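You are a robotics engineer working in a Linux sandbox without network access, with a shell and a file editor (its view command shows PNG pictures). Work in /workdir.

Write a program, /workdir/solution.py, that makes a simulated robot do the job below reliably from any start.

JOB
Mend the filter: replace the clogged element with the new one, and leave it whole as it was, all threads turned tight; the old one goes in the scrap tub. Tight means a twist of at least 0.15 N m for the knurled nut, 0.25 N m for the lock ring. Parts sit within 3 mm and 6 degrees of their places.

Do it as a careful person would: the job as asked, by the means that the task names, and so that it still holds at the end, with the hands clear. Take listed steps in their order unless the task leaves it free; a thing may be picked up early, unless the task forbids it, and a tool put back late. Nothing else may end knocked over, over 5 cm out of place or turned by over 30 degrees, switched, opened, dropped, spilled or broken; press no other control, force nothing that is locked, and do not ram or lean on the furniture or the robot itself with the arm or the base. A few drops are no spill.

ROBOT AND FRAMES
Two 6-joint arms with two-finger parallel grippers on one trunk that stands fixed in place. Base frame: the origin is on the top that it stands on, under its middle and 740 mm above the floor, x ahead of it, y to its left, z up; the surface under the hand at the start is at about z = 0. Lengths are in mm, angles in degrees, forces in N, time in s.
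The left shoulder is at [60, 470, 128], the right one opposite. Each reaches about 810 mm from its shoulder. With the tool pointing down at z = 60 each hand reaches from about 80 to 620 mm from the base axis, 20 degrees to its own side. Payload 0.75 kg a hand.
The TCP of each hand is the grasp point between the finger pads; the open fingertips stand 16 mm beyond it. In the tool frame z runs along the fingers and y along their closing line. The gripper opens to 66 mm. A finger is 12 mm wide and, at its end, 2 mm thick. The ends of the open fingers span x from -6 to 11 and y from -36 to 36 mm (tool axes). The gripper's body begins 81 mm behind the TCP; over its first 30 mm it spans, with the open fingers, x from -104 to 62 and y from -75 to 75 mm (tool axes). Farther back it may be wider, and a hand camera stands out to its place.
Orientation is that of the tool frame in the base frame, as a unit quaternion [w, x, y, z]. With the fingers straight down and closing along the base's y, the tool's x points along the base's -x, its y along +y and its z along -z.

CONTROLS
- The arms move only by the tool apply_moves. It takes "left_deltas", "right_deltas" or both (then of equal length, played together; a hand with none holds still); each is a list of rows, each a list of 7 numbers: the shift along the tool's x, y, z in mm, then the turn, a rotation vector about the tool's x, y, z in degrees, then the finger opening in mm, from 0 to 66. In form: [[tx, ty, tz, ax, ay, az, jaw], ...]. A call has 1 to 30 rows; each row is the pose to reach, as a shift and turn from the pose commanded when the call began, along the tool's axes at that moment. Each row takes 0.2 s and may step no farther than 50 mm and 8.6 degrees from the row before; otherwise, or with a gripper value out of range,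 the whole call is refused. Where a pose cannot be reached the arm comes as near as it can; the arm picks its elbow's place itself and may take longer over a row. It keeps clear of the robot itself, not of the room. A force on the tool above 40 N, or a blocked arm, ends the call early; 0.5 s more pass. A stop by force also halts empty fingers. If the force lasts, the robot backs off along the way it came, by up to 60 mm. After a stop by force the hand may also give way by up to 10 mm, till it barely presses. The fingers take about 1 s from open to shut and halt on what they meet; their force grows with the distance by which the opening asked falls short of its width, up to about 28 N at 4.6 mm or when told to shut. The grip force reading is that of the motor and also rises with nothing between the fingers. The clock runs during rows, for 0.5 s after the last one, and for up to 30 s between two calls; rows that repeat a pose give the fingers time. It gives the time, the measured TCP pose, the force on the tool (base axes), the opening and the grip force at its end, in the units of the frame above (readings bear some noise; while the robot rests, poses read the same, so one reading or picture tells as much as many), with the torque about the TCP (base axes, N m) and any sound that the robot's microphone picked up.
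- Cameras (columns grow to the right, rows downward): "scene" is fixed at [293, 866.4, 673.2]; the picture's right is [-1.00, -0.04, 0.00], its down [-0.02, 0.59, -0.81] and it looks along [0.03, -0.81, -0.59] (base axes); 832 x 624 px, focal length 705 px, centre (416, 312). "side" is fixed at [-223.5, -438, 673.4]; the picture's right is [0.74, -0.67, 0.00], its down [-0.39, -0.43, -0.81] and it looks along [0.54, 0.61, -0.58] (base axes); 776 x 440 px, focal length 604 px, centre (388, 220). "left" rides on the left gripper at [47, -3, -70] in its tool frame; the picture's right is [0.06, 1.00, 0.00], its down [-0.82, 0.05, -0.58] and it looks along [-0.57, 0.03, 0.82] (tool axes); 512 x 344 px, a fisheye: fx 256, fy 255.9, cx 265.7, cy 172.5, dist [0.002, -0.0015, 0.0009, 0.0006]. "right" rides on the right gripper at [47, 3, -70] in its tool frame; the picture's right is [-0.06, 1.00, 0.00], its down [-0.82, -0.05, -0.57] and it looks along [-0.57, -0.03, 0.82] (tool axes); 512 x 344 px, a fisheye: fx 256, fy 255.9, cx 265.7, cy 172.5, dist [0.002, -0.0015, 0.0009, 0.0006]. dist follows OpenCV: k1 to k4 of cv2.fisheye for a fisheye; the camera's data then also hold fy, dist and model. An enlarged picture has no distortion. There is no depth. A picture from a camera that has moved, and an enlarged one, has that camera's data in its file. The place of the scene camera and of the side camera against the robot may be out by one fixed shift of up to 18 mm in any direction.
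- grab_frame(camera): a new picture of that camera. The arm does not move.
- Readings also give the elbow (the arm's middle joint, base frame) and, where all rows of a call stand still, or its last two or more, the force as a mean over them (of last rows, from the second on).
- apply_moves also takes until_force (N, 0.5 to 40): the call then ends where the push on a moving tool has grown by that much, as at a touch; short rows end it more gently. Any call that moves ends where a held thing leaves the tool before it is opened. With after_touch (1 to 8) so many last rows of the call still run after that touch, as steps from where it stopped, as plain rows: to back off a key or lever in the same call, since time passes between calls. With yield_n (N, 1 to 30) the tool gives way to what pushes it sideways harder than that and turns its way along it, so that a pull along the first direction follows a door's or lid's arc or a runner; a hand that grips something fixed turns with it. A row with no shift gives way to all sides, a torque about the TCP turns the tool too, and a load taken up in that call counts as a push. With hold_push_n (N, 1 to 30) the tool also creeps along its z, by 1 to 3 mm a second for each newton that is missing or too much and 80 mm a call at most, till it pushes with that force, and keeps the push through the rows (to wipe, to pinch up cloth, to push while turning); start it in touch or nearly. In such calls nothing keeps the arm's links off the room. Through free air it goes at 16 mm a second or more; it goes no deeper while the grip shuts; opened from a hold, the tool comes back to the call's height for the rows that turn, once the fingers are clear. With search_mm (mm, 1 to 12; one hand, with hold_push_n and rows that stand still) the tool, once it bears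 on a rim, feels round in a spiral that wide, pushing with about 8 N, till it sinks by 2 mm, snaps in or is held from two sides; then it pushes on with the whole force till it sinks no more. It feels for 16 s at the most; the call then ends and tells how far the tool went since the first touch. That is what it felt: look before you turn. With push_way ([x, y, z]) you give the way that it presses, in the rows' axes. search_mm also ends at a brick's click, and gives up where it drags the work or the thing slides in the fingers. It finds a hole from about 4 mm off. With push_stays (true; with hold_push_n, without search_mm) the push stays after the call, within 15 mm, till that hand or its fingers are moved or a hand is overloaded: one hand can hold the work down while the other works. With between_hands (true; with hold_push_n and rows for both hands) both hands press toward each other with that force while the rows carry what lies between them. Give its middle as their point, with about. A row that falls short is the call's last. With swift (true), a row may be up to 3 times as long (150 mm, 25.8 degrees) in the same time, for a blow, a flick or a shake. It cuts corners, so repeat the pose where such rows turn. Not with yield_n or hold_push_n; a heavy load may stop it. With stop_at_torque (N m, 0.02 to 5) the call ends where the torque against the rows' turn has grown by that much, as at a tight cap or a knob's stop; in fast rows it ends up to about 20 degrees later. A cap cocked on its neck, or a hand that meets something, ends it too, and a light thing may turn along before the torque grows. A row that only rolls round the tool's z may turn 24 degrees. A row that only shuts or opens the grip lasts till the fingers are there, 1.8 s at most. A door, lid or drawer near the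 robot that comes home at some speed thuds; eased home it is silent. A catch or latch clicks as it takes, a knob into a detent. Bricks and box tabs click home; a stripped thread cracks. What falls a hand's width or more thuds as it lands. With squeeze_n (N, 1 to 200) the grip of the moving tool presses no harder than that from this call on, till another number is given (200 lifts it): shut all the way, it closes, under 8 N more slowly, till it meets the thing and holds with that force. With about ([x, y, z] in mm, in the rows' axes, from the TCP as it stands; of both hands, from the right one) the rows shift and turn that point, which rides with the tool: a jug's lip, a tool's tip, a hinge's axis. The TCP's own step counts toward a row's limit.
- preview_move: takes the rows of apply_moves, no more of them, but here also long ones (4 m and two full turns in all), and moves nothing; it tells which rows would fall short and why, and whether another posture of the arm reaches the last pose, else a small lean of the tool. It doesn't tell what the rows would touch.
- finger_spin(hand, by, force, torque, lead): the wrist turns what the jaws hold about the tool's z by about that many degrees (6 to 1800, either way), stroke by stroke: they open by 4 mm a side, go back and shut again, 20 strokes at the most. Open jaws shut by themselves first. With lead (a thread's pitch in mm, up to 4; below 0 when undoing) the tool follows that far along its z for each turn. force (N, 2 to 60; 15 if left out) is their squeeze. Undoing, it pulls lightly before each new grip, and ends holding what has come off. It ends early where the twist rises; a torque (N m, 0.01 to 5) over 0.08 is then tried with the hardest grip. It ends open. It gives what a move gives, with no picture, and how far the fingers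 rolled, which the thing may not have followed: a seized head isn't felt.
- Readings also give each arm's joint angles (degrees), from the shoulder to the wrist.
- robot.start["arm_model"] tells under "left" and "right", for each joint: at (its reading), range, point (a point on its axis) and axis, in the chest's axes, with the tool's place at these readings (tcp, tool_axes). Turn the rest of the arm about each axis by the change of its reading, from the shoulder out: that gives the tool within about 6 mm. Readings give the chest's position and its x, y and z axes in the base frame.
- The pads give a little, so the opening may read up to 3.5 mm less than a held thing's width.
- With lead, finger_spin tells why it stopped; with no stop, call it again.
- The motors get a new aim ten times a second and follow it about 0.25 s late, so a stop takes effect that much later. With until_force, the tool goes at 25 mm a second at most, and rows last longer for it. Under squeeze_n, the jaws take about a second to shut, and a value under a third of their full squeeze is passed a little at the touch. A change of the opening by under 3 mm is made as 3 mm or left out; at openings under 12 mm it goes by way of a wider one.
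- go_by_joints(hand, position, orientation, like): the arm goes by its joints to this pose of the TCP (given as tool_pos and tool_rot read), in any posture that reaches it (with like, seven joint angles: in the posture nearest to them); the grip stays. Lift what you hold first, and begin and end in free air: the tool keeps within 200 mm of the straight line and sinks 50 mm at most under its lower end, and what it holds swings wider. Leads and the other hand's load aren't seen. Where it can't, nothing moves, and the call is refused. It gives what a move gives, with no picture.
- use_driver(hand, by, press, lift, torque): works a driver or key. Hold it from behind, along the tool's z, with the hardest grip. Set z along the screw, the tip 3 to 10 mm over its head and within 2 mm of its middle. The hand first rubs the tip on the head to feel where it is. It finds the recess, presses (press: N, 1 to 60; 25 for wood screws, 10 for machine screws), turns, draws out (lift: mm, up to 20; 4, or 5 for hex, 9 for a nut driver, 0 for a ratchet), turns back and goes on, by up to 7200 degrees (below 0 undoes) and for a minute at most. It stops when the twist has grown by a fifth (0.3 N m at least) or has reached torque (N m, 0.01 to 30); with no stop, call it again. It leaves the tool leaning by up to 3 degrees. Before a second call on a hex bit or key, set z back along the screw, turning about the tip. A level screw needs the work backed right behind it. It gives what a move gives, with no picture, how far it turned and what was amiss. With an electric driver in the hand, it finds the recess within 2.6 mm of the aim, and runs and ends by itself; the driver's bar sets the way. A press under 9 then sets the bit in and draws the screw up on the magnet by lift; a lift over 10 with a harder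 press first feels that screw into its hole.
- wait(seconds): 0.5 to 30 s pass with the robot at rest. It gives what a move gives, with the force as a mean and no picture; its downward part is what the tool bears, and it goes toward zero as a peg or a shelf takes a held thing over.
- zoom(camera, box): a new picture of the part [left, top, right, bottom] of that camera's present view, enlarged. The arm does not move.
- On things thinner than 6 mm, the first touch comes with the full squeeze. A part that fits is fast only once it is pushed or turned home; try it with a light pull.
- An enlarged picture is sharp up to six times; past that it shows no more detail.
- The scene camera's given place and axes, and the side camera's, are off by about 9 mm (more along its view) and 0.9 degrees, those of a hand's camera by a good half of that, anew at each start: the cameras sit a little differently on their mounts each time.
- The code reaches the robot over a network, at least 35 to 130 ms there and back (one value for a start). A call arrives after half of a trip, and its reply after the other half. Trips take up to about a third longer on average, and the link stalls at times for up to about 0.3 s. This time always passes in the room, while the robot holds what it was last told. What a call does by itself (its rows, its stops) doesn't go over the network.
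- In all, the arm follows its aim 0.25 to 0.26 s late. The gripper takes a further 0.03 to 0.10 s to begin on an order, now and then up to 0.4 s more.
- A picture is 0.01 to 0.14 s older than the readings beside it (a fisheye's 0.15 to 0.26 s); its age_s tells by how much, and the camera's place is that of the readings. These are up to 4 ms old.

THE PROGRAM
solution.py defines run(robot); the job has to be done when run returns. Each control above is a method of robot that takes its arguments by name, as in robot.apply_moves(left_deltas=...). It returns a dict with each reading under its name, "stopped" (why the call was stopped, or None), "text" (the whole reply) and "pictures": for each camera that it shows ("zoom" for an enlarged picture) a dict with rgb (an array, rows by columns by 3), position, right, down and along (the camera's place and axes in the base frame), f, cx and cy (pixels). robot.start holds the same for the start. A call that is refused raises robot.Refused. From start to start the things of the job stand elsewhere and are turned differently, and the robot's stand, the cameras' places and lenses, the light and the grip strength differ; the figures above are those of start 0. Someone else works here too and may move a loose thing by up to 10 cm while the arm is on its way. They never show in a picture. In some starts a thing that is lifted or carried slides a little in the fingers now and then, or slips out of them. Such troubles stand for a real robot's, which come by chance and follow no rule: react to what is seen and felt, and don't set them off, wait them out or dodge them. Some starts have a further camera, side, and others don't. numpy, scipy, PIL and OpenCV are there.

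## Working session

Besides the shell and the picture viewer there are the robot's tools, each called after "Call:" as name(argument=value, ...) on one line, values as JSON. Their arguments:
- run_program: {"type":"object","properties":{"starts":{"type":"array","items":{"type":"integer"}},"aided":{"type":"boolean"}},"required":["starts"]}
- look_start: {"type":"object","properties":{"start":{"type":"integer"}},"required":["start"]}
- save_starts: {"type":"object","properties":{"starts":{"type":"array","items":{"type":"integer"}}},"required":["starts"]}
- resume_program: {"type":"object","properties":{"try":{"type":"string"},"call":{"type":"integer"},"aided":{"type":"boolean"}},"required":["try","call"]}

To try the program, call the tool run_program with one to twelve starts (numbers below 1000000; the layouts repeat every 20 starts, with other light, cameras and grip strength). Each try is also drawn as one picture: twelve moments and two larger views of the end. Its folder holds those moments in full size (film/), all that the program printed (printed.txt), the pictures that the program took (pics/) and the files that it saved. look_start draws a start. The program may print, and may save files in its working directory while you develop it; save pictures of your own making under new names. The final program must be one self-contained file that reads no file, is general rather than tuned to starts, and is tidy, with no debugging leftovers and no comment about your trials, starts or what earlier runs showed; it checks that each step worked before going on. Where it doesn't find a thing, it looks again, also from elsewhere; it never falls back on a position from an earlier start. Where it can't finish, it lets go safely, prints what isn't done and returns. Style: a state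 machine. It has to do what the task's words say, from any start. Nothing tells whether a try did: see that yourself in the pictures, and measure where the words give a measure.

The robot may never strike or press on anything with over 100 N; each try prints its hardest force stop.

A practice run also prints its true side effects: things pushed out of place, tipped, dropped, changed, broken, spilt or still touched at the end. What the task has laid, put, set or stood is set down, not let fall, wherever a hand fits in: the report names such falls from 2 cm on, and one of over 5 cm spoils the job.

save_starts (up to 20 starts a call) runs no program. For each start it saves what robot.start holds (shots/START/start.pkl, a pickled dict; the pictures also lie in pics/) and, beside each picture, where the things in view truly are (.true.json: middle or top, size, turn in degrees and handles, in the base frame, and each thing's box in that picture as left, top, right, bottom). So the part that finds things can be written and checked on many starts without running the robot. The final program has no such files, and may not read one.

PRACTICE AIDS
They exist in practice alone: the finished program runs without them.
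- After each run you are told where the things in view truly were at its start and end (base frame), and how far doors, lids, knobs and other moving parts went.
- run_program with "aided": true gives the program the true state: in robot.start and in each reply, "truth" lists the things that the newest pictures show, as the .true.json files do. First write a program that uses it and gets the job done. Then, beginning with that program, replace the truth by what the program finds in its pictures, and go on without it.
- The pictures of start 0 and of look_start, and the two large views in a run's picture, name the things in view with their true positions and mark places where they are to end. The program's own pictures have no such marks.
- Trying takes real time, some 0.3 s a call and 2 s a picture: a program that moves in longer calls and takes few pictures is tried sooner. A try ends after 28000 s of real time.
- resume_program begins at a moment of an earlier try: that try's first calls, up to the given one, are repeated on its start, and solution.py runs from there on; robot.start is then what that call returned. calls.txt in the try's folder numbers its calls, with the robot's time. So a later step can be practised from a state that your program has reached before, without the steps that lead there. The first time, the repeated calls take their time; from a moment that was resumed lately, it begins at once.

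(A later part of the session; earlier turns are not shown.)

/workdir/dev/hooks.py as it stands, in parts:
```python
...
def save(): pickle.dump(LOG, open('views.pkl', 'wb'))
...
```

View /workdir/runs/037_start121/film.png

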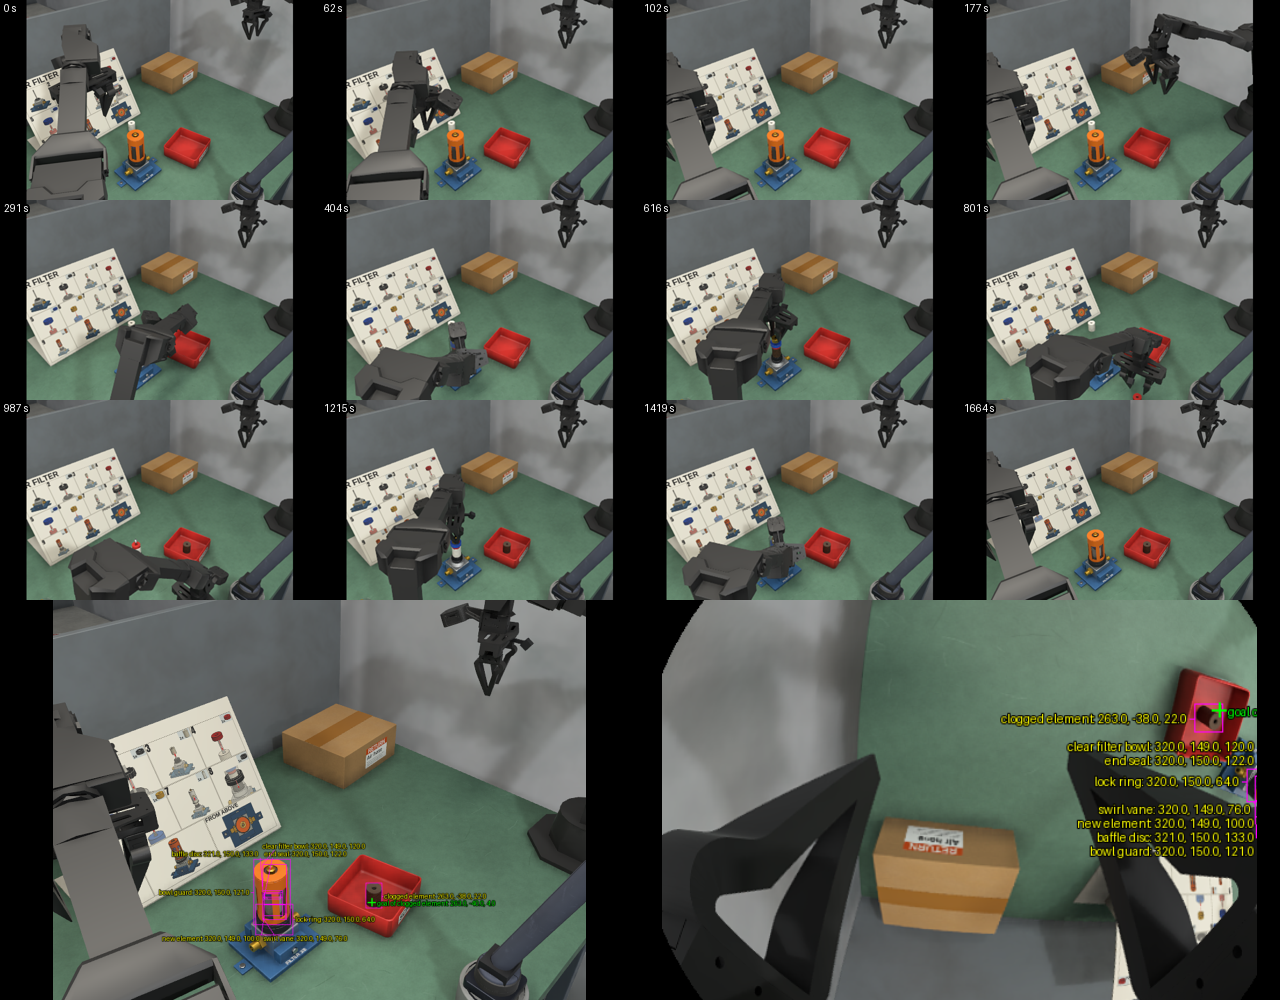

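View /workdir/runs/037_start122/film.png

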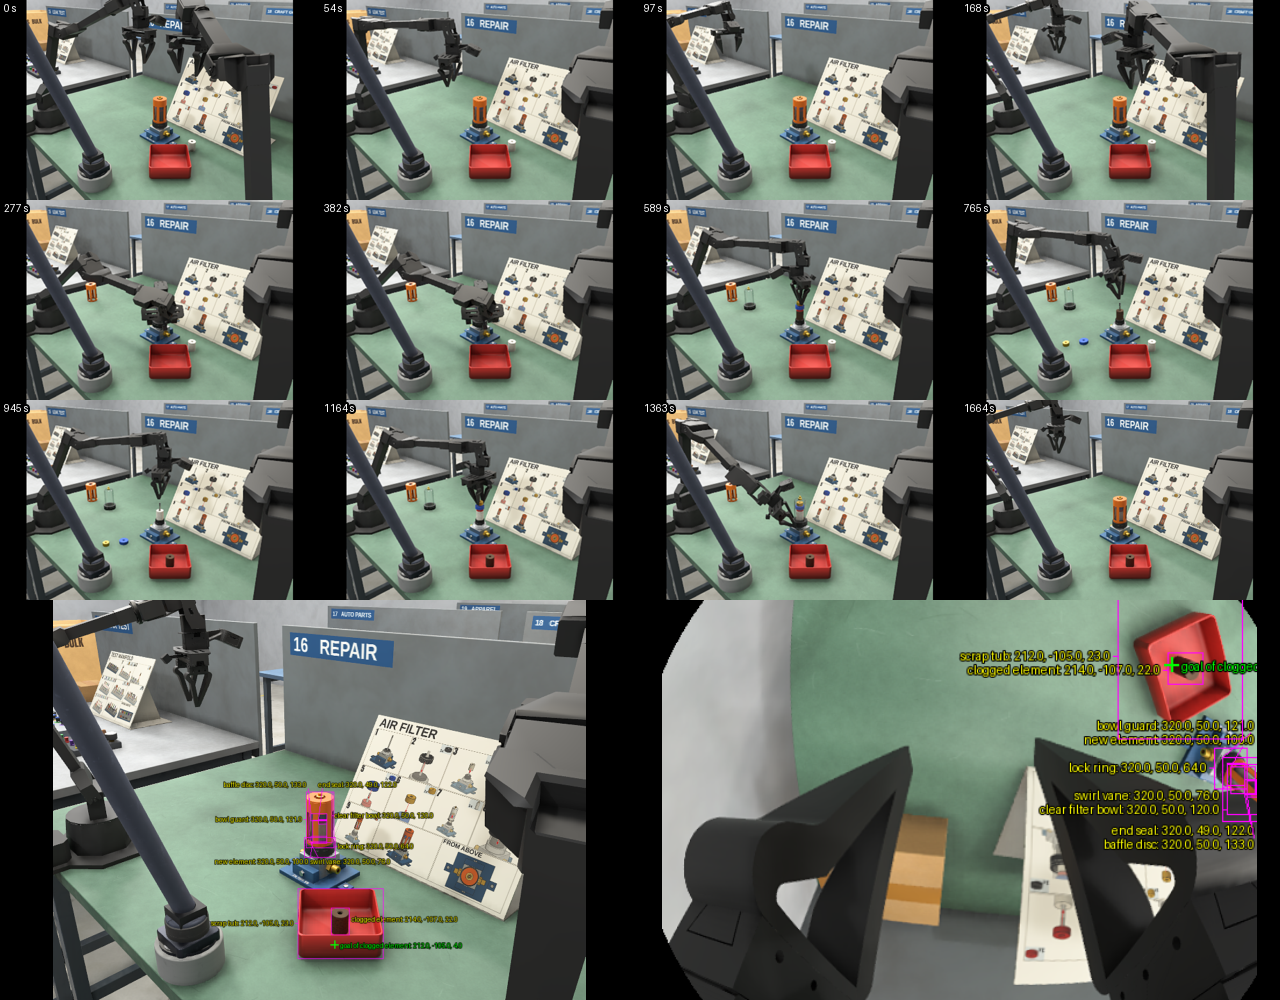

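```bash
cd /workdir && cp solution.py bak/final_037.py; cat dev/mk.sh; sed -n 1,40p dev/s9.py; sed -n '/STATE tighten_ring/,/STATE put_on/p' runs/032_start44/log.txt | cut -c1-200 | head -60; tail -n +75 dev/hooks.py | cut -c1-260
```

```text
#!/bin/bash
cd /workdir; cat src/*.py dev/hooks.py $(for n in "$@"; do echo dev/$n.py; done) > solution.py; python3 -m py_compile solution.py
hook(Arm, 'move', after=lambda s, r, *a, **k: show(s, 'moved'))
hook(Arm, 'set_jaw', after=lambda s, r, *a, **k: show(s, 'jaw'))
hook(Job, 'sweep', after=lambda s, r, *a, **k: (show(s.left, 'swept'), tshow(s, 'lock ring', 'bowl')))
hook(Job, 'gives_way', after=lambda s, r: tshow(s, 'lock ring', 'bowl'))
def run(robot):
    job, state = restore(robot, '030_start39', 129)
    try: job.undo_ring()
    except Setback as e: say('SETBACK', e); show(job.left); tshow(job, 'lock ring', 'bowl')
 1374 STATE tighten_ring
 1397     twist -0.10 miss [-0.08  0.09 -0.38] gap 57.2
 1399     twist 0.03 miss [ 0.16 -0.19 -0.48] gap 57.2
 1413     twist -0.07 miss [0.43 0.27 1.14] gap 57.2
 1415     twist 0.11 miss [0.65 0.   0.92] gap 57.2
 1428     twist -0.08 miss [-0.78 -0.12 -1.38] gap 57.2
 1430     twist 0.08 miss [-0.77  0.52 -1.41] gap 57.2
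 1445     twist -0.10 miss [ 0.62  0.17 -0.89] gap 57.2
 1447     twist -0.11 miss [ 0.5  -0.39 -0.91] gap 57.2
 1462     twist 0.01 miss [ 0.33 -0.12  0.93] gap 57.2
 1464     twist 0.04 miss [ 0.23 -0.1   0.8 ] gap 57.2
 1481     twist 0.01 miss [ 0.18 -0.06 -0.89] gap 57.2
 1483     twist -0.00 miss [ 0.5  -0.18 -0.62] gap 57.2
 1500     twist 0.04 miss [-0.31  0.05 -0.69] gap 57.2
 1502     twist 0.15 miss [-0.39  0.01 -0.72] gap 57.2
 1519     twist 0.09 miss [-0.47 -0.14  0.52] gap 57.2
 1521     twist 0.14 miss [-0.3   0.2   0.28] gap 57.2
 1535     twist 0.15 miss [-0.86 -0.23  0.31] gap 57.2
 1538     twist -0.11 miss [-0.5   0.31  0.48] gap 57.2
 1552     twist -0.05 miss [0.46 0.22 0.1 ] gap 57.2
 1554     twist -0.10 miss [ 0.67 -0.21 -0.03] gap 57.2
 1569     twist -0.08 miss [-0.39 -0.05  0.91] gap 57.2
 1570     twist 0.11 miss [-0.54  0.13  0.6 ] gap 57.2
 1572     twist 0.06 miss [-0.5   0.05  0.72] gap 57.2
 1573     twist 0.08 miss [-0.29  0.14  0.67] gap 57.2
 1574     twist -0.01 miss [-0.5   0.42  0.74] gap 57.2
 1576     twist 0.06 miss [-0.16  0.23  0.43] gap 57.2
 1591     twist -0.17 miss [-0.58 -0.48  0.02] gap 57.2
 1592     twist 0.06 miss [-0.27 -0.4  -0.05] gap 57.2
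 1594     twist 0.14 miss [-0.61 -0.34 -0.21] gap 57.2
 1595     twist 0.09 miss [-0.53 -0.41 -0.06] gap 57.2
 1596     twist -0.03 miss [-0.65 -0.29 -0.01] gap 57.2
 1598     twist 0.15 miss [-0.4  -0.24  0.06] gap 57.2
 1599     twist 0.07 miss [-0.45 -0.12 -0.05] gap 57.2
 1601     twist 0.13 miss [-0.42  0.14 -0.07] gap 57.2
 1602     twist 0.12 miss [-0.34  0.08 -0.22] gap 57.2
 1618     twist 0.67 miss [ 0.35 -0.03  0.8 ] gap 57.2 [truth [320.0, 50.0] z55.0 yaw -12.0 tilt 0 age 0]
 1630     twist 0.58 miss [3.21 2.66 1.14] gap 57.2 [truth [320.0, 50.0] z55.0 yaw -13.0 tilt 0 age 0]
 1639 CHECKPOINT put_on call 1011 ['bowl']
 1639     bowl guard [333.88 584.71] scrap tub [ 346.75 -278.94]
 1639 STATE put_on
def checkpoint(job, name):
    start = {k: v for k, v in job.robot.start.items()}
    start['pictures'] = {k: v for k, v in start['pictures'].items() if k in ('left', 'right')}
    if not hasattr(job, '_saved'): pickle.dump(start, open('start.pkl', 'wb')); job._saved = 1
    job.left.take(job.robot.wait(seconds=0.5))
    pickle.dump(dict(n=job.robot.n, state=name, job=state_of(job, ('robot', 'bench', 'left', 'right', 'arms', '_saved', 'views', 'troubles', 'choose')), bench=state_of(job.bench, ('cells', 'spots')),
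                     arms=[state_of(a, ('robot', 'bench', 'chain', 'lens')) for a in job.arms]), open(f'cp{job.robot.n}.pkl', 'wb'))
    say('CHECKPOINT', name, 'call', job.robot.n, [p.name for p in job.bench.stack][-1:])
def restore(robot, run, n):
    d = pickle.load(open(f'/workdir/runs/{run}/cp{n}.pkl', 'rb')); now = robot.start
    job = Job(Proxy(robot, pickle.load(open(f'/workdir/runs/{run}/start.pkl', 'rb')), n)); job.robot.last = now
    job.__dict__.update(unpack(d['job'])); job.bench.__dict__.update(unpack(d['bench']))
    for a, s in zip(job.arms, d['arms']):
        a.__dict__.update(unpack(s)); q = a.q; a.take(now); say('restore', a.side, a.q - q)
        if np.abs(a.q - q).max() > 0.8: a.accept(); a.resync()
    return job, d['state']
def map_png(job):
    b = job.bench; im = np.full((900, 1400, 3), 255, np.uint8); P = lambda x, y: (int(800 - y), int(800 - x))
    for x, y, r, h in b.columns(): cv2.circle(im, P(x, y), int(r), (int(230 - h * .8),) * 3, -1)
    for x, y, r, h in b.known_columns(): cv2.circle(im, P(x, y), int(r), (0, 0, 255), 2)
    cv2.imwrite('map.png', im)
hook(Job, 'gives_way', after=lambda s, r: say('  gives_way', r))
hook(Arm, 'carry', after=lambda s, r, f, **k: say('    carry', f, 'miss', s.foot - f, 'F', np.array(s.robot.last[s.side + '_ft_force'])))
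def drive(job, state, stop=('done',), limit=5):
    setbacks = steps = 0
    try:
        while state not in stop:
            steps += 1; assert steps < 70
            say('STATE', state); t0 = time.process_time()
            try: state = getattr(job, state)()
            except (Setback, job.robot.Refused) as e:
                say(traceback.format_exc()); print(f'{NOW[0]:.0f} SETBACK in', state, repr(e)); setbacks += 1
                for a in job.arms: show(a, a.side); a.look()
                job.robot.grab_frame(camera='scene'); say(*[n + tr(n) + '\n' for n in TRUTH])
                if setbacks > limit: print('GAVE UP'); job.give_up(); return
                checkpoint(job, 'recover'); state = 'recover'
            if time.process_time() - t0 > 20: say('   cpu', time.process_time() - t0)
            if state == 'choose':
                state = job.choose(); checkpoint(job, state); say('   ', *[f'{t.name} {p.p[:2]}' for t, p in job.bench.places.items()])
                if state == 'take_off' and not os.path.exists('map.png'): map_png(job)
        checkpoint(job, state); print('reached', state)
    except Exception as e:
        say(traceback.format_exc()); print('CRASHED in', state, repr(e))
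    finally: save()
    return state
def twisted(a, r, c):
    if r > 0.3: a.robot.grab_frame(camera='left')
    say(f'    twist {r:.2f} miss', a.miss, 'gap', a.gap, *([tr('knurled nut' if a.load else 'lock ring')] if r > 0.3 else []))
hook(Arm, 'twist', after=twisted)
hook(Job, 'is_on_filter', after=lambda s, r, p: say('  on filter', p.name, r, f'v{len(LOG) - 1}', tr(p.name)))
hook(Calibration, 'check', before=lambda s, n: say('  check', len(s.sightings), np.percentile(np.abs(s.residual(s.errors)), [50, 85, 100]), s.errors))
```

```bash
cd /workdir && python3 - <<'E'
import glob,re
for f in sorted(glob.glob('runs/03[0-5]_start*/log.txt')):
    s=open(f).read()
    out=[]
    for name in ('tighten_nut','tighten_ring'):
        i=s.rfind('STATE '+name)
        if i<0: continue
        j=s.find('STATE',i+6)
        L=[l for l in s[i:j].split('\n') if ' twist ' in l]
        t=[(float(re.search(r'twist (\S+)',l)[1]), (re.search(r'yaw (\S+)',l) or [0,''])[1]) for l in L]
        out.append(name[8:]+' '+' '.join(f'{a:.2f}'+(f'@{b[:-2]}' if b else '') for a,b in t[-4:]))
    if out: print(f.split('/')[1], ' | '.join(out))
E
ls runs/037_start115/pics | wc -l; diff <(sed -n '/def tighten_nut/,/def push_guard/p' runs/032_start44/solution.py) <(sed -n '/def tighten_nut/,/def push_guard/p' solution.py)
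```

```text
030_start30 nut 0.30@113 0.29 0.36@106 0.41@103 | ring 0.33@-17 0.42@-24 0.55@-26 0.51@-26
030_start31 nut 0.29 0.29 0.39@121 0.39@118 | ring 0.31@0 0.06 0.59@-11 0.73@-14
030_start32 nut 0.26 0.33@112 0.44@109 0.38@107 | ring 0.44@-44 0.64@-46 0.27 0.34@-47
030_start34 nut 0.31@103 0.28 0.40@97 0.46@94 | ring 0.16 0.64@-34 0.33@-35 0.33@-36
030_start37 nut 0.12 0.15 0.36@110 0.36@109 | ring 0.33@-21 0.44@-24 0.51@-24 0.63@-24
030_start40 nut 0.11 -0.02 0.50@98 0.49@98 | ring 0.44@-28 0.39@-31 0.39@-31 0.27
030_start41 nut 0.26 0.31@136 0.39@132 0.42@128 | ring 0.15 0.04 0.57@-16 0.54@-20
030_start43 nut 0.12 -0.04 0.43@94 0.47@91 | ring 0.35@-16 0.43@-22 0.42@-23 0.39@-23
032_start29 nut 0.13 0.32@18 0.37@15 0.37@12 | ring 0.08 0.42@-75 0.88@-77 0.55@-77
032_start38 nut 0.28 0.32@108 0.40@104 0.47@100 | ring 0.21 0.30@-15 0.75@-21 0.30@-21
032_start42 nut 0.24 0.30@135 0.35@131 0.41@128 | ring 0.15 0.48@-32 0.56@-35 0.56@-35
032_start44 nut 0.08 0.33@151 0.38@148 0.44@145 | ring 0.13 0.12 0.67@-12 0.58@-13
032_start45 nut 0.01 0.09 0.52@97 0.48@95 | ring 0.43@-16 0.40@-16 0.14 0.53@-17
032_start47 nut -0.04 0.09 0.48@-140 0.44@-140 | ring 0.28 0.62@-11 0.36@-11 0.63@-13
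032_start55 nut 0.07 -0.02 0.52@100 0.46@100 | ring 0.31@-19 0.48@-19 0.37@-22 0.37@-23
032_start9 nut 0.13 0.33@153 0.37@149 0.39@146 | ring 0.42@-43 0.32@-43 0.34@-43 0.35@-43
184
```

```bash
cd /workdir/runs/037_start121 && grep -n -i 'go_by\|stop\|left the' calls.txt | tail -8; ls pics | grep png | sort -n | tr '\n' ' '
```

```text
1:1 0.8 s go_by_joints
2:2 1.6 s go_by_joints
748:748 1256.0 s go_by_joints
000_left.png 000_right.png 000_scene.png 000_side.png 007_left.png 009_zoom.png 013_left.png 015_zoom.png 021_left.png 023_zoom.png 027_zoom.png 029_zoom.png 033_zoom.png 038_zoom.png 042_left.png 046_left.png 050_left.png 054_left.png 058_left.png 062_left.png 068_right.png 072_right.png 076_right.png 079_right.png 083_right.png 087_right.png 091_right.png 093_zoom.png 098_right.png 100_zoom.png 104_right.png 106_zoom.png 109_right.png 111_zoom.png 115_zoom.png 136_zoom.png 139_left.png 141_zoom.png 149_zoom.png 300_zoom.png 303_left.png 305_zoom.png 313_zoom.png 400_zoom.png 405_left.png 407_zoom.png 414_zoom.png 443_zoom.png 447_zoom.png 450_left.png 452_zoom.png 459_zoom.png 475_zoom.png 479_zoom.png 482_left.png 484_zoom.png 492_zoom.png 518_zoom.png 522_zoom.png 525_left.png 527_zoom.png 536_zoom.png 538_left.png 542_zoom.png 559_zoom.png 562_zoom.png 580_zoom.png 589_zoom.png 592_zoom.png 612_zoom.png 625_zoom.png 628_zoom.png 645_zoom.png 655_zoom.png 659_zoom.png 787_zoom.png 800_zoom.png 812_left.png 816_left.png 820_zoom.png 829_zoom.png 832_zoom.png 994_zoom.png 1005_zoom.png 1008_zoom.png 1040_zoom.png 
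```

```bash
cd /workdir/runs/037_start121 && python3 - <<'E'
from PIL import Image
names=['787_zoom','800_zoom','812_left','816_left','820_zoom','829_zoom']
W=Image.new('RGB',(1290,580))
for i,n in enumerate(names):
    im=Image.open(f'pics/{n}.png'); im.thumbnail((430,290)); W.paste(im,((i%3)*430,(i//3)*290))
W.save('/workdir/pics/slip121.png')
E
```

```text
(no output)
```

View /workdir/pics/slip121.png

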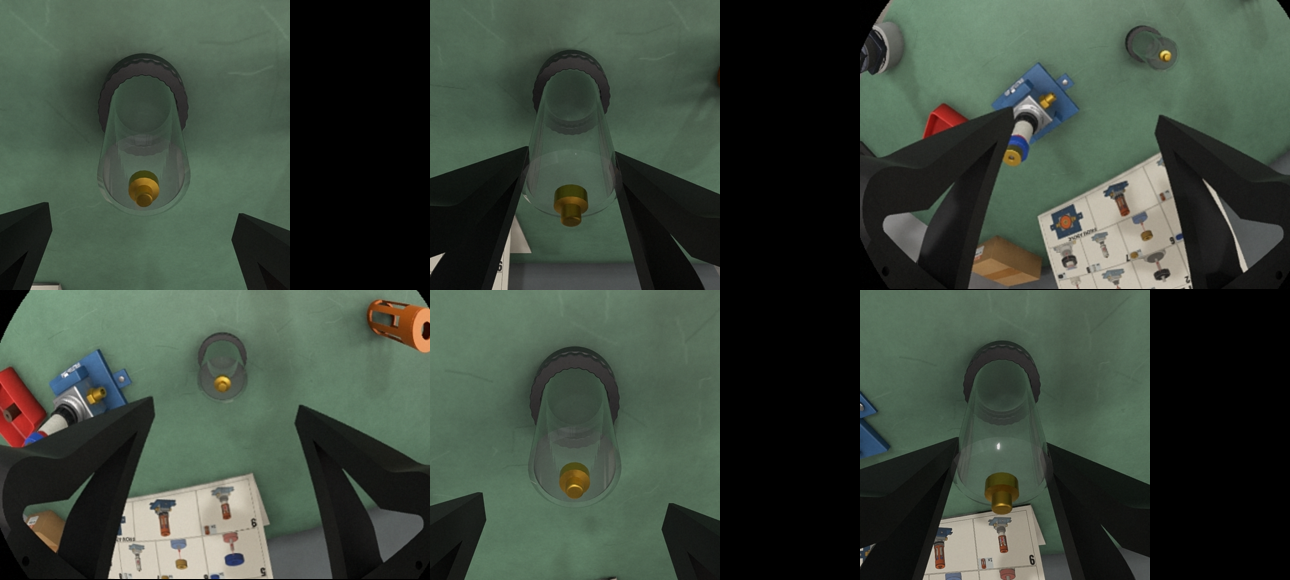

